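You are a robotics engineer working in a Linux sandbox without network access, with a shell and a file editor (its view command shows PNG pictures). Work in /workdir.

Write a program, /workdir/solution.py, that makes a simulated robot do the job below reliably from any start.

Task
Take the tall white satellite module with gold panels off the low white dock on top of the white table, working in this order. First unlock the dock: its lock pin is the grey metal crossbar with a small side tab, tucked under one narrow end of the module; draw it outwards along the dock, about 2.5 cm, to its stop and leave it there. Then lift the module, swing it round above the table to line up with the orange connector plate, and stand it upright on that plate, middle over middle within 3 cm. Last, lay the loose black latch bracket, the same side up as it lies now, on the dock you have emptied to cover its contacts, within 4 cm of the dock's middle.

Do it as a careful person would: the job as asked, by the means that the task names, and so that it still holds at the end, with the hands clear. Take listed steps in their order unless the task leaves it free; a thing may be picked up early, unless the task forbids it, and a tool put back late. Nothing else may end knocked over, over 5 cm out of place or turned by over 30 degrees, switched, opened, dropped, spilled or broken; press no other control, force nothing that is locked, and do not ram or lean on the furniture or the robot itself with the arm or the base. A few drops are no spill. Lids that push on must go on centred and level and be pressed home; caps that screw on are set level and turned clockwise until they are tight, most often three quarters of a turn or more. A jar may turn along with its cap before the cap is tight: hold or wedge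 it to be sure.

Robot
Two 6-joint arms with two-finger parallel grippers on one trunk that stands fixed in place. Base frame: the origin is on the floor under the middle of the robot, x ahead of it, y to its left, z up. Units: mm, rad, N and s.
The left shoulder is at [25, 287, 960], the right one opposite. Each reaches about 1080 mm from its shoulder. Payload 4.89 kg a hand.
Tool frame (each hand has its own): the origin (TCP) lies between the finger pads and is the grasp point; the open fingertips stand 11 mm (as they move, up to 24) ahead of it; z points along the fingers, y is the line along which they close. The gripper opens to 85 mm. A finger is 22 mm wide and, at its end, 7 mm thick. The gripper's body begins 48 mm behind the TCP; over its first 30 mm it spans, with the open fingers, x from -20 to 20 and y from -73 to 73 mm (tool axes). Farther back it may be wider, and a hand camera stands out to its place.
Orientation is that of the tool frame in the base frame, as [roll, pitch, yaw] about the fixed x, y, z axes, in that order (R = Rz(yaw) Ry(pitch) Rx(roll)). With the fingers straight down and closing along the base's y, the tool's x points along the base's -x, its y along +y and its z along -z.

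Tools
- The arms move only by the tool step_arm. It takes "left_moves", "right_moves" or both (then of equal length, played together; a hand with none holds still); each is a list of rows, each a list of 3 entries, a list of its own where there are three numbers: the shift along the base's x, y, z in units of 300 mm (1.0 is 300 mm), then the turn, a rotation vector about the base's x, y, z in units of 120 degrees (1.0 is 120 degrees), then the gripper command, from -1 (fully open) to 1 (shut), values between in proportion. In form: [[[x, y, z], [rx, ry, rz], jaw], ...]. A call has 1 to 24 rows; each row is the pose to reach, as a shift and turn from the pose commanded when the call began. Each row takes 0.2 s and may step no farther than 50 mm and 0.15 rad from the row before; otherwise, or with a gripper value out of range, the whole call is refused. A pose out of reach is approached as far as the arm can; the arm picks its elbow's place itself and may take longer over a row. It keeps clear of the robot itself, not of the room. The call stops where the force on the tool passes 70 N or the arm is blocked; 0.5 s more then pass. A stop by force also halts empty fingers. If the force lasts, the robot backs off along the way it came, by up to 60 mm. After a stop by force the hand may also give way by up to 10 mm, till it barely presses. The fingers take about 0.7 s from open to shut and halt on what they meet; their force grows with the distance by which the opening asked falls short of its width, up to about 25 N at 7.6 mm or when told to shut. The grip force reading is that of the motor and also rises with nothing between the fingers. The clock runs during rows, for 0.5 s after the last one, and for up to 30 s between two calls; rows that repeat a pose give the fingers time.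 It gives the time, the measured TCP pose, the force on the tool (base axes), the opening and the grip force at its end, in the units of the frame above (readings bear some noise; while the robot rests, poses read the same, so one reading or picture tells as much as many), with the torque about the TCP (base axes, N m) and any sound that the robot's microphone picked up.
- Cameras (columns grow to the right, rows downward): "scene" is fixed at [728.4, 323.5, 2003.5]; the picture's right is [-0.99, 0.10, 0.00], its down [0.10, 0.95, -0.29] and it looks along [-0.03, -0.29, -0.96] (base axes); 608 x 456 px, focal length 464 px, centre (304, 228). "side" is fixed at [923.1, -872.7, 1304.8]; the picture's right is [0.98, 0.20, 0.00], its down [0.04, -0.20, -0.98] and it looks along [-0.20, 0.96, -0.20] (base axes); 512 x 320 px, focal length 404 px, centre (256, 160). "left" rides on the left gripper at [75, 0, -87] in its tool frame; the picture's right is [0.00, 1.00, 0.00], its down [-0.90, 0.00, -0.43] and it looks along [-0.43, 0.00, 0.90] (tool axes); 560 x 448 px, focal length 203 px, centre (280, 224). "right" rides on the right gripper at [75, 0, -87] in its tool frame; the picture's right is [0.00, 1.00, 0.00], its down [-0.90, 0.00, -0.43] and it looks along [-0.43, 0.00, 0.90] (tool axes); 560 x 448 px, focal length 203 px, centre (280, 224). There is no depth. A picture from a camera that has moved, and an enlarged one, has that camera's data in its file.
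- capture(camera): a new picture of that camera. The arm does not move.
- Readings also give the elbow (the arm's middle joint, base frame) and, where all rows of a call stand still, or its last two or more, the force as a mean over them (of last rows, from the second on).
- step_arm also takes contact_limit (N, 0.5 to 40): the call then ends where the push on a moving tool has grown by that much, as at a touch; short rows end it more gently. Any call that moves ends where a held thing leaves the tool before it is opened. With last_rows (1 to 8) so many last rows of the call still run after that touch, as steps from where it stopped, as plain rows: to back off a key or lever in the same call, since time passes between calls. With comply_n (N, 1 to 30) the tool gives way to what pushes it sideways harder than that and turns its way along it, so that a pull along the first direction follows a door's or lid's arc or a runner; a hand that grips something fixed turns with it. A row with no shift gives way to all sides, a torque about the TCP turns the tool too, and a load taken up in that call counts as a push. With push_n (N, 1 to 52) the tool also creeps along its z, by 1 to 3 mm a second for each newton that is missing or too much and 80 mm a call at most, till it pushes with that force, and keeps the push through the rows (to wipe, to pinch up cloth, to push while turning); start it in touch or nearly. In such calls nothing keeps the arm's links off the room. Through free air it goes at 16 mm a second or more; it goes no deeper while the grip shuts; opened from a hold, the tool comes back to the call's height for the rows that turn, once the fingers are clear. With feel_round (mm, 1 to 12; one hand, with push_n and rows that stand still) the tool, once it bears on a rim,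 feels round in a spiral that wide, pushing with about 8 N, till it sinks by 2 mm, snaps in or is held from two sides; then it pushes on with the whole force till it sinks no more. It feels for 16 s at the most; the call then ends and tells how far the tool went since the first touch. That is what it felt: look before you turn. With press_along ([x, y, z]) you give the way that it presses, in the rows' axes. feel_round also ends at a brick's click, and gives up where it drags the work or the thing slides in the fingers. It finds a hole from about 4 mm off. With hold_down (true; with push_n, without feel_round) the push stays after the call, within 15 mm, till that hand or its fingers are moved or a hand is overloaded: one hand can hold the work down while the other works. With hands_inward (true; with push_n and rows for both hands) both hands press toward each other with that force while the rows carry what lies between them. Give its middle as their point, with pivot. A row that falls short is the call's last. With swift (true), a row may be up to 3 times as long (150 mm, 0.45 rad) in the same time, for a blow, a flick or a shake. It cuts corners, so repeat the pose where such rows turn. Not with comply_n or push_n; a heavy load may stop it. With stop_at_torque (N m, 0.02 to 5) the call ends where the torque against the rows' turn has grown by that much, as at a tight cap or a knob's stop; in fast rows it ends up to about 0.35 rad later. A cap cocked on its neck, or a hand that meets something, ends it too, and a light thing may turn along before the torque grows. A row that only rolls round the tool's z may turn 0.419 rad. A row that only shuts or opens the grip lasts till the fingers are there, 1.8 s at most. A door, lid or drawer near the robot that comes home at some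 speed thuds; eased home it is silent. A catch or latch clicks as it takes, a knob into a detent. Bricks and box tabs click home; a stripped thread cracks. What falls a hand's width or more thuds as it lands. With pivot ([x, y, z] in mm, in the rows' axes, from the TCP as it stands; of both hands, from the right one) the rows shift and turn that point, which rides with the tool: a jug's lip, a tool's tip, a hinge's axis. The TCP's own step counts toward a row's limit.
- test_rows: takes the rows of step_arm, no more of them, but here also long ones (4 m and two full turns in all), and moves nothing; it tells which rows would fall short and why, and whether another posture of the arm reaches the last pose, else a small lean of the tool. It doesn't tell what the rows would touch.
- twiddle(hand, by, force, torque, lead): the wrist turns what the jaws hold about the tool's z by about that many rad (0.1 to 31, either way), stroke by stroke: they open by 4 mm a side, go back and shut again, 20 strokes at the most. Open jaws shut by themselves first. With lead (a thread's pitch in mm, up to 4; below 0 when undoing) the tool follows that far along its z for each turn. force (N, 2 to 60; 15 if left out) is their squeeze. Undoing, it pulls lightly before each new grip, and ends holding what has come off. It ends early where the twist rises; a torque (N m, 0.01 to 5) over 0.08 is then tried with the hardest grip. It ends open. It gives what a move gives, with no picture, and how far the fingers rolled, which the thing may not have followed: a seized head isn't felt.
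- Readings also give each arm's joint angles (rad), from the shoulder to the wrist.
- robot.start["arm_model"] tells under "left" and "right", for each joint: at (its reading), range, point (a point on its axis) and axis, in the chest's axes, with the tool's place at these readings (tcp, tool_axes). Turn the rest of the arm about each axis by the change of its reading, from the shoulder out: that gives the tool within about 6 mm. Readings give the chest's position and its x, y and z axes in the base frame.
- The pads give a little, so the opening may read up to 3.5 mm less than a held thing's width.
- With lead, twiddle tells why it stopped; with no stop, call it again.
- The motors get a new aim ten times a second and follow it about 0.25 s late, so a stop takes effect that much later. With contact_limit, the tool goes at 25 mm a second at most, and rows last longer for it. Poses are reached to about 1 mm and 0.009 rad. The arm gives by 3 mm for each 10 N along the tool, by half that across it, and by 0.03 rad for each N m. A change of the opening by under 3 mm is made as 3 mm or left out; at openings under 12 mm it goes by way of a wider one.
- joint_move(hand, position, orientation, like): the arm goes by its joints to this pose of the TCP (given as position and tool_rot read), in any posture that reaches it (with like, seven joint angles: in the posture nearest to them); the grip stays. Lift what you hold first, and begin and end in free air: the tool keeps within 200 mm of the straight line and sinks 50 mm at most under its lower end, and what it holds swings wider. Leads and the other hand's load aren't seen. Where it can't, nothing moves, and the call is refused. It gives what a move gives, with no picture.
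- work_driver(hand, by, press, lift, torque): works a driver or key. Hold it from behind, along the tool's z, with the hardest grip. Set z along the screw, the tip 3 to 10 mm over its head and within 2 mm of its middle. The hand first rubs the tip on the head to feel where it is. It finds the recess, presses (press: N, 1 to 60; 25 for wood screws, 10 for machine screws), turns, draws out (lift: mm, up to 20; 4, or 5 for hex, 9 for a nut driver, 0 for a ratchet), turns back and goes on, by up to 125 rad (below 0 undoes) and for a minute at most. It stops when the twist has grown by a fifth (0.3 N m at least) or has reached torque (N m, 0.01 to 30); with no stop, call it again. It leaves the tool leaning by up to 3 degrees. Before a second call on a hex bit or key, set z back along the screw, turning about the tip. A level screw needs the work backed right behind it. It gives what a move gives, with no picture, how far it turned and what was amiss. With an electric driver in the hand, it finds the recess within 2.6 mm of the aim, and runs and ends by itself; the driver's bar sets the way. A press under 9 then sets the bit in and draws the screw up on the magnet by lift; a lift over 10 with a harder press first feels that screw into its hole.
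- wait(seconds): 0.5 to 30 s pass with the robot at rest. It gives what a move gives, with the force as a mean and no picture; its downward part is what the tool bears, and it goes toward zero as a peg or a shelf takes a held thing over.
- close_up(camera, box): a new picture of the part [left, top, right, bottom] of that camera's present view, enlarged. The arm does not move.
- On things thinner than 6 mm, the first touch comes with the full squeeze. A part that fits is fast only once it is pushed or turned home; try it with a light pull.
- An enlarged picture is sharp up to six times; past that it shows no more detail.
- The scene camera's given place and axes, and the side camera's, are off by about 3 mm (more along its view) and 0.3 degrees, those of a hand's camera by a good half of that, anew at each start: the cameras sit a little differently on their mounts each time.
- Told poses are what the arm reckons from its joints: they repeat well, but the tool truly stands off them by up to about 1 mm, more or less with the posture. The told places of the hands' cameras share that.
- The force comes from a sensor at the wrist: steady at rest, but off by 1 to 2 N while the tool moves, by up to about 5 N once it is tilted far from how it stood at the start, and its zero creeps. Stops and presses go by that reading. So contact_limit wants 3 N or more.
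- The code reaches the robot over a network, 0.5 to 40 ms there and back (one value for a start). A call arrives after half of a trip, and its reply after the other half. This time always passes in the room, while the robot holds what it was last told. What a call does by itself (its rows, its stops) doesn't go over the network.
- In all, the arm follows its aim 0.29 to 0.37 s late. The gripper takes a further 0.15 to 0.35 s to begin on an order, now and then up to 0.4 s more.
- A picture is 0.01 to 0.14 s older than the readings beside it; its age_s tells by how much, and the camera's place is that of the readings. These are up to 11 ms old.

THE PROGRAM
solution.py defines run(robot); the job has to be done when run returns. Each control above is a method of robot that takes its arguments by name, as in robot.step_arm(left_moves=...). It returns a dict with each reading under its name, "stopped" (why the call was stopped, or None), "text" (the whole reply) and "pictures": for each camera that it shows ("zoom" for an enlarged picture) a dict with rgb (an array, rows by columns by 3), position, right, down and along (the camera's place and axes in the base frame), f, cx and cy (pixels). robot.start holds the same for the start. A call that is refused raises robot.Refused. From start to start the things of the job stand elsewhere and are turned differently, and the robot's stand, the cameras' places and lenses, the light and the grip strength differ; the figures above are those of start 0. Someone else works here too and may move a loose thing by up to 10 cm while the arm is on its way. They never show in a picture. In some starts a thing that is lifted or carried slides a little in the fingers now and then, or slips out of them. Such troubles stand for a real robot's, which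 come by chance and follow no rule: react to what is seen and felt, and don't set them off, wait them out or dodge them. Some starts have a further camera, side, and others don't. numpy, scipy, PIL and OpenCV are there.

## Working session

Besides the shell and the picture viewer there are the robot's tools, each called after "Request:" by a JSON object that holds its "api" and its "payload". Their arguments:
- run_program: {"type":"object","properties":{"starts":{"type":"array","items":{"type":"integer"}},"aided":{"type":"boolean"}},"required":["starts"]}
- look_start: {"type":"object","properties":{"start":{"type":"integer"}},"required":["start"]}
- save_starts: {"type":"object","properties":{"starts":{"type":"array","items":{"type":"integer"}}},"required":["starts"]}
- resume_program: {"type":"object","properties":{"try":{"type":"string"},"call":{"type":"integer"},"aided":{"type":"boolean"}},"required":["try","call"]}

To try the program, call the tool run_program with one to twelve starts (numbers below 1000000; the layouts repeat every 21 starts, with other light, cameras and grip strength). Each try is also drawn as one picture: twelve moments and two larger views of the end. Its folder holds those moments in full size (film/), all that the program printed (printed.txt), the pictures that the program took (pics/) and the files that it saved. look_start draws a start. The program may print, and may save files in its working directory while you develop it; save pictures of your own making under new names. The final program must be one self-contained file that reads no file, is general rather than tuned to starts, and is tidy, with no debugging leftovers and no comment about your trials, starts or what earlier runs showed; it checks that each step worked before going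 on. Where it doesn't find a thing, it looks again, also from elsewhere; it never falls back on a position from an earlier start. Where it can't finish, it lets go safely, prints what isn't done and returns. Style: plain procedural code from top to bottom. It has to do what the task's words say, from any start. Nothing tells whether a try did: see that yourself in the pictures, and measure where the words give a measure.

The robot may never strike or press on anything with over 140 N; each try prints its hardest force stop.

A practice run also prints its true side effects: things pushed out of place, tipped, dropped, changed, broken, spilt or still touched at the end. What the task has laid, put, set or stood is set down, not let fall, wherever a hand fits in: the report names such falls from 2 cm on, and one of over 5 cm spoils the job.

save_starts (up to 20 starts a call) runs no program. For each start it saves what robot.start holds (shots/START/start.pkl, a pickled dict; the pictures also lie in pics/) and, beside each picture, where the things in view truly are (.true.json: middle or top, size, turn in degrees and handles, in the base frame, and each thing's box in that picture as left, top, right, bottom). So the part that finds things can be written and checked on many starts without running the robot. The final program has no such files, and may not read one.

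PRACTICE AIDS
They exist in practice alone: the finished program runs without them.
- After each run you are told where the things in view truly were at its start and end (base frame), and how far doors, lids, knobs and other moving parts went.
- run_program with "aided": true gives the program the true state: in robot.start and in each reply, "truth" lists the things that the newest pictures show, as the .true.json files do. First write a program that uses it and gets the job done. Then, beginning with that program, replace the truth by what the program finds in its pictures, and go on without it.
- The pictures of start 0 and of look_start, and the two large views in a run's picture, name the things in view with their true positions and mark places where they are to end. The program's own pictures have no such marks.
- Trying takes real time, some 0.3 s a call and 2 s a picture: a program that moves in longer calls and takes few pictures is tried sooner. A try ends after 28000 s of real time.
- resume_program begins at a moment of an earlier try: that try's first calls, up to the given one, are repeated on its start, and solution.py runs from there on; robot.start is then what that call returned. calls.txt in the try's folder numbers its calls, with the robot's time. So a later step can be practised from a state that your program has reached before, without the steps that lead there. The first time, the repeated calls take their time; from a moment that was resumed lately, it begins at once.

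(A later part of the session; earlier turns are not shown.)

```bash
cd /workdir; cat src/d_plan.py
```

```text
# ---------------------------------------------------------------- planning a transfer

BAR = np.array([0, -45.5, 240.0])       # the middle of the module's top hinge bar
EDGE = np.array([0, 54, 0])             # the edge of its foot that is farthest from under the bar
BAR_WIDTH, WAIST_WIDTH, BARREL_LENGTH = 19.0, 68.5, 21.3
STAND_OFF = 65.0
FOOTPRINT = {'module': (-145, 145, -95, 80), 'bracket': (-95, 95, -75, 75)}     # as carried, with a margin
BERTH = {'module': (-116, 116, -85, 72), 'bracket': (-88, 88, -70, 70)}         # as set down and lifted
FEET = {'module': [(66, -70), (90, 60)], 'bracket': [(74, -55), (74, 55)]}
LOWEST_WAY = {'module': TABLE + 45, 'bracket': TABLE}
HOVER = 38.0                            # how high over its place the module's carry begins and ends
TABLE_TOP = np.array([[-650, 360], [-320, 100]])    # the part near the robot, in the frame of the dock fixed on it
STOP_COST, MAKESHIFT_COST = 25.0, 170.0
FALL_COST = {'module': 0.12, 'bracket': 0.02}   # for each millimetre of the way and unit of hazard

# Places as (pose, cost). The module's seats on the plate: in the first, the hinge barrels of the two
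# mesh. In the others, half a turn round, the module stands on the plate's round barrels. Its foot is just too
# narrow to span their crests, so it is set a little askew, with a corner over each.
SEATS = [(shift(1.0, 11.0, 27), 0), (level(0, 0, 44.5, 175), 40), (level(0, 0, 44.5, 185), 40)]

# The bracket's beds on the dock. Lying along the dock it covers the contacts and is borne by them and
# by the dock's barrels. The beds off the middle are for an arm that cannot reach farther.
BEDS = [(level(0, y, 73, half_turn + twist), 2 * abs(y) + (180 - half_turn) / 30 + twist ** 2 / 20)
        for y in (0, -15) for half_turn in (0, 180) for twist in range(-30, 31, 10)]


def leaning(point, swing, nod=0.0):
    return about(point, Y, nod) @ about(point, X, -swing)


def camera_sides(lean):
    """A leaning hand must have its camera on top."""
    return (1, -1) if abs(lean) <= 20 else (np.sign(lean),)


def bar_grip(slant, lean, side, tilt, slide):
    """A way to take the bar: slanted, so that the outer finger hooks under it, and leaning along it.
    The bar lies off the module's middle, so the hand first tips the module about its far edge, till the
    weight no longer twists it in the fingers. Short of reach, the foot slides meanwhile."""
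    a, b = np.radians([slant, lean])
    inward = Y * np.sin(a) - Z * np.cos(a)
    z = inward * np.cos(b) + X * np.sin(b)
    tip = BAR + inward * (18 - 0.35 * abs(slant - 31) - 11 * abs(np.sin(b))) + X * lean ** 3 / 30000
    pose = pointing(tip - 24 * z, z, side * X)
    back, carried, lift = pose @ shift(0, 0, -STAND_OFF), leaning(EDGE, tilt) @ pose, shift(0, -slide, HOVER)
    tipping = [shift(0, -slide * k, 2 * k) @ leaning(EDGE, tilt * k) @ pose for k in (0.5, 1)]
    shallow = max(slant - 30, 0) * max(abs(lean) - 30, 0)       # such a finger is stopped short by the hinge
    cost = (slant - 27) ** 4 / 600 + lean ** 2 / 100 + shallow * tilt / 8 + slide / 2
    return SimpleNamespace(
        pose=pose, carried=carried, lift=lift, cost=cost, inward=inward, width=BAR_WIDTH * (np.cos(a) + np.sin(a)),
        label=(slant, lean, int(slide), int(tilt)),
        hover=HOVER, headroom=20,
        take=[back, pose, *tipping, lift @ carried], put=[back, pose, carried, shift(0, 0, HOVER) @ carried])


def module_grips(squeeze):
    """The ways to take the module. The weaker the hand's squeeze, the more it has to be tipped."""
    grips = []
    # For an arm that is short of reach: how far the foot slides, and how much of the tilt is left out.
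    shortcuts = [(0, 0), (20, 0), (40, 0), (60, 0), (0, 3), (45, 3), (60, 3), (45, 5), (60, 5)]
    for slant, lean, (slide, less) in product(range(20, 41, 5), range(-60, 61, 10), shortcuts):
        tilt = np.clip(12 - 0.6 * (squeeze - 21), 2, 12) + 0.3 * max(slant - 30, 0) - less
        for side in camera_sides(lean) * bool(tilt >= 2):
            grips.append(bar_grip(slant, lean, side, tilt, slide))
            grips[-1].cost += 5 * less ** 2
    return grips


def rolling_grips():
    """The ways to take the module by a hinge if it has fallen over."""
    return [bar_grip(slant, lean, side, 0, 0)
            for slant, lean in product(range(20, 41, 5), range(-60, 61, 10)) for side in camera_sides(lean)]


def bracket_grips():
    """Ways to take the bracket: across its waist, leaning along its length, or else by the ends of one
    of its barrels, from which it sags."""
    waist = [(np.eye(4), WAIST_WIDTH, 17, lean, 0) for lean in np.arange(-55, 56, 2.5)]
    barrels = [(level(x, y, 0, 90), BARREL_LENGTH, 23.5, lean, 22)
               for x, y in mirrored([(55, 49), (36, -49)]) for lean in range(-30, 31, 10)]
    grips = []
    for frame, width, ahead, lean, sag in waist + barrels:
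        b = np.radians(lean)
        z = X * np.sin(b) - Z * np.cos(b)
        tip = np.array([0.2 * lean, 0, 2 + 11 * abs(np.sin(b))])
        for side in camera_sides(lean):
            pose = frame @ pointing(tip - ahead * z, z, side * X)
            grips.append(SimpleNamespace(
                pose=pose, carried=pose, lift=shift(0, 0, 30), cost=1.4 * sag + lean ** 2 / 80,
                width=width, hover=14 + sag, headroom=10 + sag,
                label=(float(lean), int(frame[0, 3])),
                take=[shift(0, 0, 85) @ pose, shift(0, 0, 40) @ pose, pose], put=[shift(0, 0, 45) @ pose, pose]))
    return grips


def arm_room(job, hand, poses, touching, skip=()):
    """The working arm's clearance at these tool poses, with the other arm parked."""
    other = joints(OTHER[hand], parked(OTHER[hand]))
    return clearances(job, hand, joints(hand, poses), touching, skip, [other]).min(-1)


def touched(job, name, stand):
    """What the fingers come near when they take or put the thing there."""
    on_dock = box_distance(stand[None, :3, 3], job.things['dock'], SIZE['dock'])[0] < 15
    return [name, 'dock'] if on_dock else [name]


def tightness(job, name, hand, grips, stand, stage):
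    """For each grip, a cost for how tight it is to take or put the thing there; inf if the arm cannot."""
    scene = SimpleNamespace(things=dict(job.things, **{name: stand}))
    poses = stand @ np.array([getattr(grip, stage) for grip in grips])
    clear = np.full(len(grips), -1.0)
    within = reaches(hand, poses).all(1)
    clear[within] = arm_room(scene, hand, poses[within], touched(job, name, stand), ['bracket']).min(1)
    return np.where(clear > 0, 3 * np.maximum(10 - clear, 0), np.inf)


def lifted(grip, stand):
    """Where a thing is taken when it is lifted from its stand, even if it lay askew."""
    return level(*stand[:3, 3] + 2.5 * tilt_of(stand) * Z, yaw_of(stand)) @ grip.lift


def patch(x0, x1, y0, y1):
    return slab(product(np.linspace(x0, x1, 13), np.linspace(y0, y1, 11)), 0)


def on_table(job, points):
    points = apply(inverse(job.things['dock']), points)[..., :2]
    return np.all((points > TABLE_TOP[:, 0]) & (points < TABLE_TOP[:, 1]), -1)


def relief(job, name):
    """The heights of what lies on the table, apart from the named thing, on the grid."""
    heights = TABLE + 45.0 * job.clutter
    for other, pose in job.things.items():
        if other != name:
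            cells = np.round((corners(pose, SIZE[other])[:, :2] - GRID_POINTS[0, 0]) / GRID)
            ring = cv2.convexHull(cells.astype(np.int32))
            heights = np.maximum(heights, cv2.fillConvexPoly(np.zeros_like(heights), ring, pose[2, 3] + SIZE[other][2]))
    return heights


def courses(hand, start, end):
    """Ways over the table from one pose to another, as level poses at no height: straight or bent,
    turning either way round, on the way or on the spot at both ends."""
    part = np.linspace(0, 1, 49)
    trip, spin = gap(start, end)[0], wrap(yaw_of(end) - yaw_of(start))
    homeward = unit((ARM_BASE * MIRROR[hand] - start[:3, 3] - trip / 2) * [1, 1, 0])
    heading = np.degrees(np.arctan2(trip[1], trip[0])) - yaw_of(start)
    for swing in (spin, spin - 360 * np.sign(spin)):
        lengthwise = swing / 2 + wrap(2 * heading - swing) / 2
        styles = [(part, np.interp(part, turning, (0, swing)))
                  for turning in ((0, 1), (0, 0.5), (0.25, 0.75), (0.5, 1))]
        styles += [(np.clip(2 * part - 0.5, 0, 1), np.interp(part, (0, 0.25, 0.75, 1), (0, midway, midway, swing)))
                   for midway in (0, lengthwise, swing)]
        for (progress, turned), bend in product(styles, (0, 40, 80, 140, 200, -40, -80, -140)):
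            places = start[:3, 3] + np.outer(progress, trip) + np.outer(bend * np.sin(np.pi * progress), homeward)
            strides = np.linalg.norm(np.diff(places, axis=0), axis=1)
            steps = np.maximum(strides, 320 * np.radians(np.abs(np.diff(turned))))
            poses = np.tile(np.eye(4), (len(part), 1, 1))
            poses[:, :3, :3] = Rotation.from_rotvec(np.outer(np.radians(yaw_of(start) + turned), Z)).as_matrix()
            poses[:, :2, 3] = places[:, :2]
            yield poses, steps


def hazard(job, heights, poses):
    """How bad a fall would be at each of these places. Worst is beside the table, or with one long side
    over something high, for then the thing would topple."""
    ground = look_up(heights, apply(poses, patch(-85, 85, -55, 55))).reshape(-1, 13, 11).max(1)
    lopsided = np.abs(ground[:, :5].max(1) - ground[:, 6:].max(1)) > 25
    beside = ~on_table(job, apply(poses, patch(-45, 45, -35, 35))).all(1)
    return 0.3 + 0.3 * (ground.max(1) > TABLE) + 3 * lopsided + 3 * beside


def carry_way(job, name, hand, grip, start, end):
    """Tool poses that take the lifted thing from above start to above end, low but over all that is in
    the way, and where a fall would do the least harm; before them, that way's cost (inf if there is none)."""
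    start, end = lifted(grip, start), end @ shift(0, 0, grip.hover)
    heights, footprint, ways = relief(job, name), patch(*FOOTPRINT[name]), []
    for poses, steps in courses(hand, start, end):
        under = np.maximum(look_up(heights, apply(poses[1:-1], footprint)).max(1), LOWEST_WAY[name])
        needs = np.concatenate([[start[2, 3]], under + grip.headroom, [end[2, 3]]])
        along = np.concatenate([[0], np.cumsum(steps)])
        poses[:, 2, 3] = (needs - 0.4 * np.abs(along - along[:, None])).max(1)
        poses[[0, -1]] = start, end
        way = poses @ grip.carried
        if under.max() < TABLE + 100 and np.abs(np.diff(joints(hand, way), axis=0)).max() < 0.5:
            ways.append((FALL_COST[name] * steps @ hazard(job, heights, poses[1:]), way))
    for cost, way in cheapest(ways):
        if arm_room(job, hand, way, [name, 'dock'], [name]).min() > 0:
            return cost, way
    return np.inf, None


def way_cost(job, name, legs):
    """The cost of the ways of these carries, each given as (hand, grip, start, end); inf if one cannot be done."""
    for hand, grip, start, end in legs:
        for stand, stage in ((start, 'take'), (end, 'put')):
            if np.isinf(tightness(job, name, hand, [grip], stand, stage)[0]):
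                return np.inf
    return sum(carry_way(job, name, *leg)[0] for leg in legs)


def resting_places(job, name):
    """Bare spots on the table top, near the thing, at which it could be set down and taken up again."""
    places = job.things['dock'] @ [shift(x, y) for x, y in product(*(range(*span, 10) for span in TABLE_TOP))]
    near = np.linalg.norm(spot(places) - job.things[name][:3, 3], axis=1) < 450
    stands = (places[near, None] @ np.array(twisted(np.eye(4), range(0, 360, 10)))).reshape(-1, 4, 4)
    stands = stands[on_table(job, apply(stands, slab(mirrored(FEET[name]), 0))).all(1)]
    for other, pose in job.things.items():
        margin = 30 if other == 'dock' else 3
        if other != name:
            stands = stands[box_distance(stands[:, :3, 3], pose, SIZE[other]) > 70]
            stands = stands[box_distance(apply(stands, patch(*BERTH[name])), pose, SIZE[other]).min(1) > margin]
    stands = stands[~look_up(job.clutter, apply(stands, patch(-85, 85, -60, 60))).any(1)]
    return np.random.default_rng(0).permutation(stands)[:1200]


def best_grips(grips, costs, hand, stands, stage):
    """For each stand, the cheapest of the grips that is within reach there, and its cost."""
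    best, price = np.zeros(len(stands), int), np.full(len(stands), np.inf)
    for k in np.argsort(costs)[:np.isfinite(costs).sum()]:
        wanting = np.flatnonzero(np.isinf(price))
        served = wanting[reaches(hand, stands[wanting, None] @ np.array(getattr(grips[k], stage))).all(1)]
        best[served], price[served] = k, costs[k]
    return best, price


def cheapest(options):
    return sorted((option for option in options if np.isfinite(option[0])), key=lambda option: option[0])


def plan(job, name, goals, held=None):
    """The hand, the grip, the way and the stand for the next carry: to one of the goals (pose, cost) or to
    a stop on the table, from which another grip reaches one. The last value is the goal's number, or None.
    If all that is too awkward, it goes to a stop at which it is easier to take.
    A thing that is held already, by (hand, grip), keeps that grip."""
    start, grips = job.things[name], job.grips[name]
    own = np.array([grip.cost for grip in grips])
    takes, puts, options, makeshifts = {}, {}, [], []
    for hand in HANDS:
        allowed = [held is None or hand == held[0] and grip is held[1] for grip in grips]
        takes[hand] = np.where(allowed, own + tightness(job, name, hand, grips, start, 'take'), np.inf)
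        puts[hand] = np.array([own + cost + tightness(job, name, hand, grips, end, 'put') for end, cost in goals])
        direct = takes[hand] + puts[hand] - own
        for goal, k in np.argwhere(np.isfinite(direct)):
            options.append((direct[goal, k], goal, [(hand, grips[k], start, goals[goal][0])]))
    stops = resting_places(job, name)
    away = np.linalg.norm(stops[:, :3, 3] - start[:3, 3], axis=1)
    onward = {hand: best_grips(grips, puts[hand].min(0), hand, stops, 'take') for hand in HANDS}
    again = np.min([best_grips(grips, own, hand, stops, 'take')[1] for hand in HANDS], 0)
    for hand in HANDS:
        first, there = best_grips(grips, takes[hand], hand, stops, 'put')
        for k in np.flatnonzero(np.isfinite(there)):
            leg = (hand, grips[first[k]], start, stops[k])
            if held or again[k] < takes[hand].min() - 10:
                makeshifts.append((MAKESHIFT_COST + there[k] + min(again[k], 500) + away[k] / 20, None, [leg]))
            for second, (later, on) in onward.items():
                end = goals[puts[second][:, later[k]].argmin()][0]
                detour = away[k] + np.linalg.norm(stops[k, :3, 3] - end[:3, 3])
                legs = [leg, (second, grips[later[k]], stops[k], end)]
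                options.append((STOP_COST + there[k] + on[k] + detour / 25, None, legs))
    plans = []
    for offers, enough in ((cheapest(options)[:400], 30), (cheapest(makeshifts)[:100], 8)):
        count = len(plans)
        for cost, goal, legs in offers:
            if len(plans) < count + enough and all(cost < total for total, *_ in plans):
                plans = cheapest([*plans, (cost + way_cost(job, name, legs), goal, legs)])
    if not plans:
        raise Trouble(f'no arm can move the {name} where it has to go')
    cost, goal, legs = plans[0]
    job.note = (cost, [(leg[0][0], leg[1].label) for leg in legs])
    hand, grip, _, end = legs[0]
    return hand, grip, carry_way(job, name, *legs[0])[1], end, goal


def rolling(start, drag):
    """The fallen module's poses as it is rolled upright on the table, its foot being dragged at first."""
    foot = np.vstack([slab(mirrored([(78, 55), (78, -55)]), 0), slab(mirrored([(103, 50), (103, -50)]), 22),
                      slab(mirrored([(125, 55), (125, -55)]), 47)])
    axis, step, poses = unit(np.cross(start[:3, 2], Z)), tilt_of(start) / 12, [start]
    for k in range(12):
        points = apply(poses[-1], foot)
        pivot = points[apply(turn(axis, step / 2), points)[:, 2].argmin()]
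        move = np.cross(Z, axis) * drag / 6 * (k < 6) + Z * (TABLE - pivot[2]) / 3
        poses.append(shift(*move) @ about(pivot, axis, step) @ poses[-1])
    return np.array(poses)


def plan_roll(job):
    """How to roll the fallen module upright: the hand, its grip, the frame in which that is a grip on the top's bar,
    and the module's poses. The grip may be on any hinge of the top, or on the bar that is uppermost now."""
    start, options = job.things['module'], []
    hinges = [np.eye(4), level(66, 0, 0, 180), level(-66, 0, 0, 180)]
    hinges += [face @ inverse(MIDDLE) for face in FACES if tilt_of(start @ face) < 30]
    carrying = job.grips['module']
    for drag in range(0, 241, 20):
        poses = rolling(start, drag)
        if not on_table(job, apply(poses[-1], patch(-60, 60, -50, 50))).all():
            continue
        ground = apply(poses[-1], patch(-110, 110, -60, 60))
        crowded = sum(np.mean(box_distance(ground, pose, SIZE[name]) < 5) * SIZE[name][2]
                      for name, pose in job.things.items() if name != 'module')
        onward = min(best_grips(carrying, np.array([grip.cost for grip in carrying]), hand, poses[-1:], 'take')[1][0]
                     for hand in HANDS)
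        for hand, hinge, grip in product(HANDS, hinges, job.grips['fallen']):
            way = np.array([start @ hinge @ grip.take[0], *poses @ hinge @ grip.pose, poses[-1] @ hinge @ grip.take[0]])
            if way[1, 2, 3] > TABLE + 60 and np.abs(np.diff(joints(hand, way), axis=0)).max() < 0.6:
                cost = grip.cost + abs(hinge[0, 3]) / 5 + drag / 5 + 50 * crowded + min(onward, 300)
                options.append((cost, way, hand, grip, hinge, poses))
    for cost, way, hand, grip, hinge, poses in cheapest(options):
        scenes = [SimpleNamespace(things=dict(job.things, module=pose)) for pose in (start, *poses, poses[-1])]
        if all(arm_room(scene, hand, pose, ['module']) > 0 for scene, pose in zip(scenes, way)):
            job.note = (cost, hand, grip.label, hinge[:3, 3].round())
            return hand, grip, hinge, poses
    raise Trouble('no arm can roll the fallen module upright')
```

```bash
cd /workdir; cat src/e_task.py
```

```text
# ---------------------------------------------------------------- close looks

def nearest_hands(pose):
    return HANDS if pose[1, 3] > 0 else HANDS[::-1]


def wall_view(hand, module):
    """The direction from which a hand best sees the markers in one of the module's walls."""
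    homeward = unit((ARM_BASE * MIRROR[hand] - module[:3, 3]) * [1, 1, 0])
    across = module[:3, 1] * np.sign(module[:3, 1] @ (homeward + 2 * Z))
    return across + 0.4 * Z + 0.6 * across[2] * homeward


def inspect(job, name):
    """Measures a thing at rest with a hand's camera. False if it is not where it was thought to be."""
    pose = job.things[name]
    for hand in nearest_hands(pose):
        park(job, OTHER[hand])
        view = (wall_view(hand, pose), 400) if name == 'module' else (np.array([-0.4, 0, 1]), 320, ['module'])
        if viewpoint(job, hand, spot(pose, 0, 0, SIZE[name][2] / 2), *view):
            picture = snap(job, hand, corners(pose, SIZE[name], 25))
            groups = [[guess] for guess in twisted(pose, (0, -3, 3))]
            for span in (21, 54):
                seen, share = search(picture, name, groups, span, upright=name != 'module' and tilt_of(pose) < 1.5)
                log(job, 'inspect', name, hand, seen, share)
                if share > 0.6:
                    break
            if share < 0.6 and name != 'plate':
                askew, better = askew_fit(picture, name, pose)
                log(job, 'inspect askew', name, hand, askew, better)
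                if better > 0.65:
                    seen, share = askew, better
            if name == 'module' and job.dropped and (share < 0.8 or way_up(picture, seen, 2.2) is not seen):
                turned, better = turned_fit(picture, seen if share > 0.6 else pose)
                log(job, 'inspect turned', name, hand, turned, better)
                if better > max(0.7, share - 0.05):
                    seen, share = turned, better
            if share > 0.5:
                job.things[name] = standing(name, seen)
            return share > 0.5
    raise Trouble(f'no camera could be brought to the {name}')


def measure(job, name, plausible=lambda pose: True, in_place=lambda job: False):
    """Brings a thing's pose up to date, searching for it if it has moved. If it is then sighted in
    the place where it is to stay, no closer look is needed."""
    poses = sightings(job, name)
    while not (inspect(job, name) and plausible(job.things[name])):
        job.things[name] = next(poses)
        if in_place(job):
            break
    return job.things[name]


# ---------------------------------------------------------------- step 1: the lock pin

TAB = np.array([84.0, -69.5, 73.0])     # the lock pin's tab in the dock's frame, while locked
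PIN_TRAVEL = 26.0


def pin_grip(job):
    """A hand, and its pose for pinching the tab from the side, camera underneath."""
    dock = job.things['dock']
    for slope, hand in product((45, 40, 50, 35, 55), nearest_hands(dock)):
        z = Y * np.sin(np.radians(slope)) - Z * np.cos(np.radians(slope))
        pose = pointing(TAB - 17 * z, z, -Y)
        stations = dock @ np.array([pose @ shift(0, 0, -STAND_OFF), pose, shift(PIN_TRAVEL + 9) @ pose])
        if arm_room(job, hand, stations, ['dock', 'module']).min() > 4:
            return hand, pose
    raise Trouble('no arm reaches the lock pin')


def unlock(job):
    hand, pose = pin_grip(job)
    dock = job.things['dock']
    park(job, OTHER[hand])
    drawn = 0.0
    for short in (0, 3, -2, 5):
        grip = dock @ shift(drawn) @ pose @ shift(0, 0, -short)
        job.jaw[hand] = 40
        travel(job, hand, grip @ shift(0, 0, -STAND_OFF))
        follow(job, hand, [grip @ shift(0, 0, -20)], 20)
        follow(job, hand, [grip], 4, contact_limit=6)
        set_jaw(job, hand, 0)
        squeeze = job.reading[hand + '_finger_force']
        log(job, 'tab', hand)
        at_stop = False
        if 4.5 < opening(job, hand) < 12:
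            follow(job, hand, [shift(*(PIN_TRAVEL - 6 - drawn) * dock[:3, 0]) @ tool(job, hand)], 4, contact_limit=20)
            log(job, 'pull1', hand)
            at_stop = not follow(job, hand, [shift(*14 * dock[:3, 0]) @ tool(job, hand)], 1, contact_limit=5)
            drawn = spot(inverse(dock) @ tool(job, hand))[0] - TAB[0]
            at_stop = at_stop and drawn > PIN_TRAVEL - 5 and 4.5 < opening(job, hand) < 12
            log(job, 'pull2', hand, drawn)
        if at_stop:     # the tab may spring back as the pinch ends, so one finger pushes it home
            set_jaw(job, hand, 18)
            follow(job, hand, [shift(*10 * dock[:3, 0]) @ tool(job, hand)], 1, contact_limit=3)
            log(job, 'pull2 nudge', hand, spot(inverse(dock) @ tool(job, hand))[0] - TAB[0] - drawn)
        set_jaw(job, hand, 36)
        follow(job, hand, [tool(job, hand) @ shift(0, 0, -STAND_OFF)], 20)
        if at_stop:
            job.grips = {'module': module_grips(squeeze), 'fallen': rolling_grips(), 'bracket': bracket_grips()}
            return
    raise Trouble('the lock pin is not drawn to its stop')


# ---------------------------------------------------------------- carrying

# The hanging module would swing aside at a touch that the wrist cannot feel, so only the bracket feels its way.
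GAIT = {'module': dict(pace=22), 'bracket': dict(pace=10, contact_limit=15)}


def open_for(job, hand, name, grip):
    """Readies the hand for a grip: its fingers open as it travels."""
    job.load, job.width = name, grip.width
    job.jaw[hand] = min(grip.width + 22, 85)


def holds(job, hand):
    return abs(opening(job, hand) - job.width) < 9


def carry(job, hand, way, pace, **options):
    """Moves the held thing. False if it has left the fingers."""
    if not follow(job, hand, way, pace, **options) and holds(job, hand):
        raise Trouble(f'the arm was stopped while carrying the {job.load}')
    return holds(job, hand)


def progress(job, hand, way):
    """The number of the way's pose that the tool is nearest to."""
    return np.linalg.norm((way - tool(job, hand)) * [200, 200, 200, 1], axis=(1, 2)).argmin()


def transfer(job, hand, way):
    """Carries the held thing along its way, and on higher up if it is stopped. If that does
    not help, it is brought back. False if it has not arrived."""
    if follow(job, hand, way, **GAIT[job.load]) or not holds(job, hand):
        return holds(job, hand)
    log(job, 'blocked', hand)
    done = progress(job, hand, way)
    way = np.array([*way[:done + 1], *shift(0, 0, 25) @ np.array([tool(job, hand), *way[done:]])])
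    if follow(job, hand, way[done + 1:], 10, contact_limit=15) or not holds(job, hand):
        return holds(job, hand)
    log(job, 'blocked again', hand)
    carry(job, hand, way[max(progress(job, hand, way) - 1, 0)::-1], 10, contact_limit=30)
    return False


def release(job, hand):
    """Lets go and backs away."""
    set_jaw(job, hand, min(job.width + 22, 85))
    job.holder = None
    here = tool(job, hand)
    follow(job, hand, [here @ shift(0, 0, -STAND_OFF) if job.load == 'module' else shift(0, 0, 45) @ here], 15)


def put_down(job, hand):
    """Sets down what the hand still holds, right where it is, and lets go."""
    if job.holder and holds(job, hand):
        follow(job, hand, [shift(0, 0, -160) @ tool(job, hand)], 4, contact_limit=4)
        if job.load == 'module':
            roll_upright(job, hand, EDGE)
    release(job, hand)


# ---------------------------------------------------------------- step 2: the module

def lean_of(pose):
    """By how much the module's top leans towards its +y (its swing) and towards its +x (its nod)."""
    return np.degrees([np.arctan2(-pose[2, 1], pose[2, 2]), -np.arcsin(pose[2, 0])])


def grip_bar(job, hand, grip, stand):
    """Shuts the fingers on the module's bar, as deep as they go. False if they do not sit well."""
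    pose, inward = stand @ grip.pose, stand[:3, :3] @ grip.inward
    open_for(job, hand, 'module', grip)
    travel(job, hand, stand @ grip.take[0])
    follow(job, hand, [pose @ shift(0, 0, -22)], 20)
    if not follow(job, hand, [shift(*-7 * inward) @ pose], 4, contact_limit=5):
        log(job, 'early touch', hand)
        return False
    set_jaw(job, hand, grip.width + 2.5)
    log(job, 'narrow', hand)
    follow(job, hand, [shift(*7 * inward) @ pose], 1, contact_limit=6)
    log(job, 'deep', hand, round(inward @ gap(pose, tool(job, hand))[0], 1))
    for _ in range(4):
        set_jaw(job, hand, 0)
        log(job, 'bar shut', hand, round(opening(job, hand) - grip.width, 1))
        if opening(job, hand) < grip.width + 0.2:
            return holds(job, hand)
        job.jaw[hand] = grip.width + 4
        here = tool(job, hand)
        send(job, hand, [here] * 4 + [shift(*-inward * (1 + 1.3 * (opening(job, hand) - grip.width))) @ here])
    return False


def take_module(job, hand, grip):
    """Takes the module by its bar, tips it and lifts it. False if it is not held."""
    stand = job.things['module']
    if not grip_bar(job, hand, grip, stand):
        return False
    job.holder, job.in_hand = hand, inverse(grip.pose)
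    swing, nod = lean_of(stand)
    righted = level(*spot(stand, *EDGE) + 1.3 * abs(nod) * Z, yaw_of(stand)) @ shift(*-EDGE)
    way = [righted @ pose for pose in grip.take[2:-1] if lean_of(pose @ job.in_hand)[0] > swing]
    return carry(job, hand, [*way, lifted(grip, stand) @ grip.carried], 5, contact_limit=30)


def watch(job, hand, grip, with_plate):
    """The other hand's look at the held module, and at the plate under it: their poses as that camera
    sees them (None for a thing that is not there)."""
    held, plate = tool(job, hand) @ job.in_hand, job.things['plate']
    wanted = [corners(held, SIZE['module'], 30)] + [corners(plate, SIZE['plate'], 15)] * with_plate
    picture = snap(job, OTHER[hand], np.vstack(wanted))
    nods = [held @ about(BAR, grip.pose[:3, 1], nod) for nod in (0, -3, 3, -6, 6, -9, 9, -13, 13)]
    groups = [[nod @ leaning(BAR, swing) for swing in range(-10, 23, 2)] for nod in nods]
    module, share = search(picture, 'module', groups, 12, upright=False)
    rel = inverse(tool(job, hand) @ inverse(grip.pose)) @ module
    log(job, 'watch', 'module', hand, module, share, 'slid', np.round(spot(rel, *BAR) - BAR, 1), round(lean_of(rel)[0], 1))
    if share < 0.5:
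        return None, None
    job.in_hand = inverse(tool(job, hand)) @ module
    if not with_plate:
        return module, None
    picture['in_front'] = corners(module, (215, 112, 250))
    for span, twists in ((21, (-3, 0, 3)), (102, range(-20, 21, 5))):
        seen, share = search(picture, 'plate', [twisted(plate, twists)], span)
        log(job, 'watch', 'plate', hand, seen, share)
        if share > 0.65:
            break
    if share < 0.45 or abs(seen[2, 3] - TABLE) > 12:
        return module, None
    job.things['plate'] = level(*seen[:2, 3], TABLE, yaw_of(seen))
    return module, seen


def look_at_seat(job, hand, grip, end, goal):
    """The held module's pose in the frame of its seat on the plate, or else of its end pose on the table."""
    module, plate = watch(job, hand, grip, goal is not None)
    if module is None or goal is not None and plate is None:
        return None
    return inverse(end if goal is None else level(*plate[:3, 3], yaw_of(plate)) @ SEATS[goal][0]) @ module


def line_up(job, hand, grip, end, goal, edge, over, play):
    """Brings the held module's lowest edge over its place, shifted by over, to within play.
    Gives the module's pose in that place's frame, or None."""
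    for looks in range(8):
        off = look_at_seat(job, hand, grip, end, goal)
        if off is None:
            break
        miss = np.add(edge, over) + 75 * abs(off[2, 0]) * Z - spot(off, *edge)
        log(job, 'miss', hand, np.round(miss, 1), round(-yaw_of(off), 1))
        limit = play * (1 + looks / 7)
        twist = -yaw_of(off) if abs(yaw_of(off)) > 0.6 * limit else 0
        if not twist and np.all(np.abs(miss) < limit * np.array([1.5, 1, 3])):
            return off
        aim = tool(job, hand) @ job.in_hand @ inverse(off) @ shift(*miss) @ about(spot(off, *edge), Z, twist) @ off
        # Short of reach, the hand swings the foot out, unless the module is already turning in the fingers.
        swings = (0, 4, 8, 12) if lean_of(grip.pose @ job.in_hand)[0] < 10 else (0,)
        poses = [aim @ about(BAR, X, swing) @ inverse(job.in_hand) for swing in swings]
        poses = [pose for pose in poses if arm_room(job, hand, pose, ['module'], ['module']) > 0]
        if not poses or not carry(job, hand, poses[:1], 10):
            break
    return None


def roll_upright(job, hand, edge):
    """Rolls the module upright about the edge it has landed on, and lets it bear on its foot.
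    Gives the way the hand rolled."""
    here = tool(job, hand)
    module = here @ job.in_hand
    swing, nod = lean_of(module)
    pivot = np.add(edge, [75 * np.sign(nod), 0, 0])
    leans = np.linspace((swing, nod), 0, 9)
    rolls = [module @ inverse(leaning(pivot, swing, nod)) @ leaning(pivot, *lean) @ inverse(module) for lean in leans]
    way, bar = np.array(rolls) @ here, spot(module, *BAR)
    if arm_room(job, hand, np.array([*way, way[-1] @ shift(0, 0, -STAND_OFF)]), ['module'], ['module']).min() < 0:
        way = [shift(*spot(roll, *bar) - bar) @ here for roll in rolls]
        log(job, 'plain roll')
    follow(job, hand, way, 6)
    log(job, 'rolled', hand)
    follow(job, hand, [shift(0, 0, -7) @ tool(job, hand)], 1, contact_limit=5)
    return list(way)


def stand_module(job, hand, grip, end, goal):
    """Stands the hovering module at its end pose, on a seat of the plate or on the table, under the other
    hand's eye. It hangs aslant, so it is landed on its lowest edge and rolled upright. False if that fails."""
    edge, aside, height, play = {None: (EDGE, 0, 14, 4), 0: ((0, 42, 0), 0, 27, 1.5)}.get(goal, (EDGE, 1, 12, 1.5))
    job.things['module'] = tool(job, hand) @ job.in_hand
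    ahead = joints(hand, end @ np.array(grip.put))
    if not viewpoint(job, OTHER[hand], spot(end, 0, 0, 120), wall_view(OTHER[hand], end), 430, others=ahead):
        log(job, 'no viewpoint')
        return False
    for along in (0, 2.5, -2.5, 5, -5):
        off = line_up(job, hand, grip, end, goal, edge, (along, aside, height), play)
        if off is None:
            return False
        way = [tool(job, hand)]
        seat = way[0] @ job.in_hand @ inverse(off)
        drop = spot(off, *edge)[2] - 75 * abs(off[2, 0])
        in_air = (follow(job, hand, [shift(0, 0, 5 - drop) @ way[0]], 2, contact_limit=4)
                  and follow(job, hand, [shift(0, 0, -10 - drop) @ way[0]], 0.7, contact_limit=3))
        log(job, 'touch', hand, round(tool(job, hand)[2, 3] - way[0][2, 3] + drop, 1))
        landed = not in_air and way[0][2, 3] - tool(job, hand)[2, 3] > drop - 7
        if landed and watch(job, hand, grip, False)[0] is not None:
            way += roll_upright(job, hand, edge)
            module = watch(job, hand, grip, False)[0]
            off = None if module is None else inverse(seat) @ module
            log(job, 'stood', hand, off)
            if off is not None and tilt_of(off) < 4 and abs(off[2, 3]) < 7 and abs(off[1, 3]) < (8 if goal else 20):
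                job.things['module'] = end
                return True
        if not holds(job, hand) or not carry(job, hand, way[::-1], 6):
            return False
    return False


def right_module(job):
    """Rolls the module back onto its foot after a fall, and looks where it stands then."""
    hand, grip, hinge, poses = plan_roll(job)
    log(job, 'roll plan', job.note, poses[-1])
    park(job, OTHER[hand])
    if grip_bar(job, hand, grip, poses[0] @ hinge):
        follow(job, hand, poses @ hinge @ grip.pose, 8, contact_limit=30)
        log(job, 'righted', hand)
        job.things['module'] = tool(job, hand) @ inverse(hinge @ grip.pose)
    grip.cost += 10
    release(job, hand)
    locate(job, 'module')


def module_is_seated(job):
    pose = inverse(job.things['plate']) @ job.things['module']
    log(job, 'module on plate', pose)
    lined_up = abs(wrap(2 * yaw_of(pose))) < 20
    return np.hypot(*pose[:2, 3]) < 24 and 18 < pose[2, 3] < 52 and tilt_of(pose) < 4 and lined_up


def move_module(job):
    """Takes the module to the plate, and takes it again from wherever it lands if it slips out."""
    prices, fell = [cost for _, cost in SEATS], False

    def seats():
        return [(job.things['plate'] @ pose, price) for (pose, _), price in zip(SEATS, prices)]

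    for _ in range(10):
        start = measure(job, 'module')
        if module_is_seated(job) and not fell:
            return
        below = np.array([[*spot(start @ MIDDLE)[:2], TABLE]])
        plate_in_view = box_distance(below, job.things['plate'], SIZE['plate']) > 40
        if plate_in_view:
            locate(job, 'plate')
        if tilt_of(start) > 50:
            right_module(job)
            continue
        hand, grip, way, end, goal = plan(job, 'module', seats())
        log(job, 'plan', job.note, goal, end)
        park(job, OTHER[hand])
        held = take_module(job, hand, grip)
        for _ in range(4):
            held = held and transfer(job, hand, way)
            before = job.things['plate']
            if not held or stand_module(job, hand, grip, end, goal) or not holds(job, hand):
                break
            log(job, 'back', hand)
            park(job, OTHER[hand])
            held = transfer(job, hand, way[::-1])
            job.things['module'] = start
            if held:
                if plate_in_view:
                    locate(job, 'plate')
                if goal is not None and np.linalg.norm(gap(before, job.things['plate'])[0]) < 15:
                    prices[goal] += 100
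                _, _, way, end, goal = plan(job, 'module', seats(), (hand, grip))
                log(job, 'plan', job.note, goal, end)
                park(job, OTHER[hand])
        else:
            raise Trouble('the module cannot be stood on the plate')
        log(job, 'release', hand, tool(job, hand) @ inverse(grip.carried))
        fell = job.holder and not holds(job, hand)
        if job.things['module'] is end:
            release(job, hand)
        else:
            job.dropped = True
            put_down(job, hand)
            grip.cost += 10
            locate(job, 'module')
    raise Trouble('the module is not standing on the plate')


# ---------------------------------------------------------------- step 3: the bracket

def take_bracket(job, hand, grip):
    """Takes the bracket after a last look at it, and lifts it. False if it is not held."""
    stand = job.things['bracket']
    open_for(job, hand, 'bracket', grip)
    travel(job, hand, stand @ grip.take[0])
    picture = snap(job, hand, corners(stand, SIZE['bracket'], 25))
    seen, share = search(picture, 'bracket', [[stand]], 15)
    log(job, 'last look', hand, inverse(stand) @ seen, share)
    if share < 0.5:
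        return False
    stand = shift(*gap(stand, seen)[0][:2]) @ stand
    deeper = 5 if tilt_of(stand) > 3 else 0
    pose = stand @ shift(0, 0, -deeper) @ grip.pose
    follow(job, hand, [stand @ shift(0, 0, 30) @ grip.pose], 20)
    follow(job, hand, [pose], 4, contact_limit=5)
    if np.linalg.norm(gap(tool(job, hand), pose)[0]) > 6 + deeper:
        log(job, 'early touch', hand, np.round(gap(tool(job, hand), pose)[0], 1))
        return False
    set_jaw(job, hand, 0)
    log(job, 'waist shut', hand)
    if not holds(job, hand):
        return False
    job.holder = hand
    up = lifted(grip, stand)
    return carry(job, hand, [shift(*gap(stand, up)[0]) @ pose, up @ grip.pose], 8)


def bracket_is_laid(job):
    pose = inverse(job.things['dock']) @ job.things['bracket']
    log(job, 'bracket on dock', pose)
    return np.hypot(*pose[:2, 3]) < 27 and pose[2, 3] > 55 and tilt_of(pose) < 6 and abs(pose[0, 0]) > 0.75


def move_bracket(job):
    """Takes the bracket to the dock, and takes it again from wherever it lands if it slips out."""
    for _ in range(14):
        measure(job, 'bracket', in_place=bracket_is_laid)
        if bracket_is_laid(job):
            return
        hand, grip, way, end, goal = plan(job, 'bracket', [(job.things['dock'] @ pose, cost) for pose, cost in BEDS])
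        log(job, 'plan', job.note, goal, end)
        park(job, OTHER[hand])
        if take_bracket(job, hand, grip) and transfer(job, hand, way):
            follow(job, hand, [shift(0, 0, -5) @ end @ grip.pose], 2, contact_limit=4)
            log(job, 'laid', hand, np.round(gap(end @ grip.pose, tool(job, hand))[0], 1))
            job.things['bracket'] = end
            release(job, hand)
        else:
            put_down(job, hand)
            grip.cost += 10
            locate(job, 'bracket')
    raise Trouble('the bracket is not lying on the dock')


# ---------------------------------------------------------------- the job

def survey(job):
    """Finds the things. The dock is hidden under the module, which stands squarely on it."""
    for name in ('module', 'plate', 'bracket'):
        locate(job, name)
    clutter(job)
    module = measure(job, 'module', lambda pose: tilt_of(pose) < 4 and abs(pose[2, 3] - DOCKED) < 10)
    job.things['dock'] = level(*module[:2, 3], TABLE, yaw_of(module))


def run(robot):
    job = begin(robot)
    steps = [(survey, 'find the things'),
             (unlock, 'unlock the dock'),
             (move_module, 'stand the module on the plate'),
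             (move_bracket, 'lay the bracket on the dock'),
             (move_module, 'check that the module still stands on the plate')]
    try:
        while steps:
            steps[0][0](job)
            steps.pop(0)
    except (Trouble, robot.Refused) as trouble:
        print(f'Stopped: {trouble}. Not done:', '; '.join(text for _, text in steps))
        log(job, 'STOPPED', trouble)
    try:
        if job.holder:
            put_down(job, job.holder)
        for hand in HANDS:
            park(job, hand)
    except (Trouble, robot.Refused) as trouble:
        print(f'The arms are not parked: {trouble}')
```

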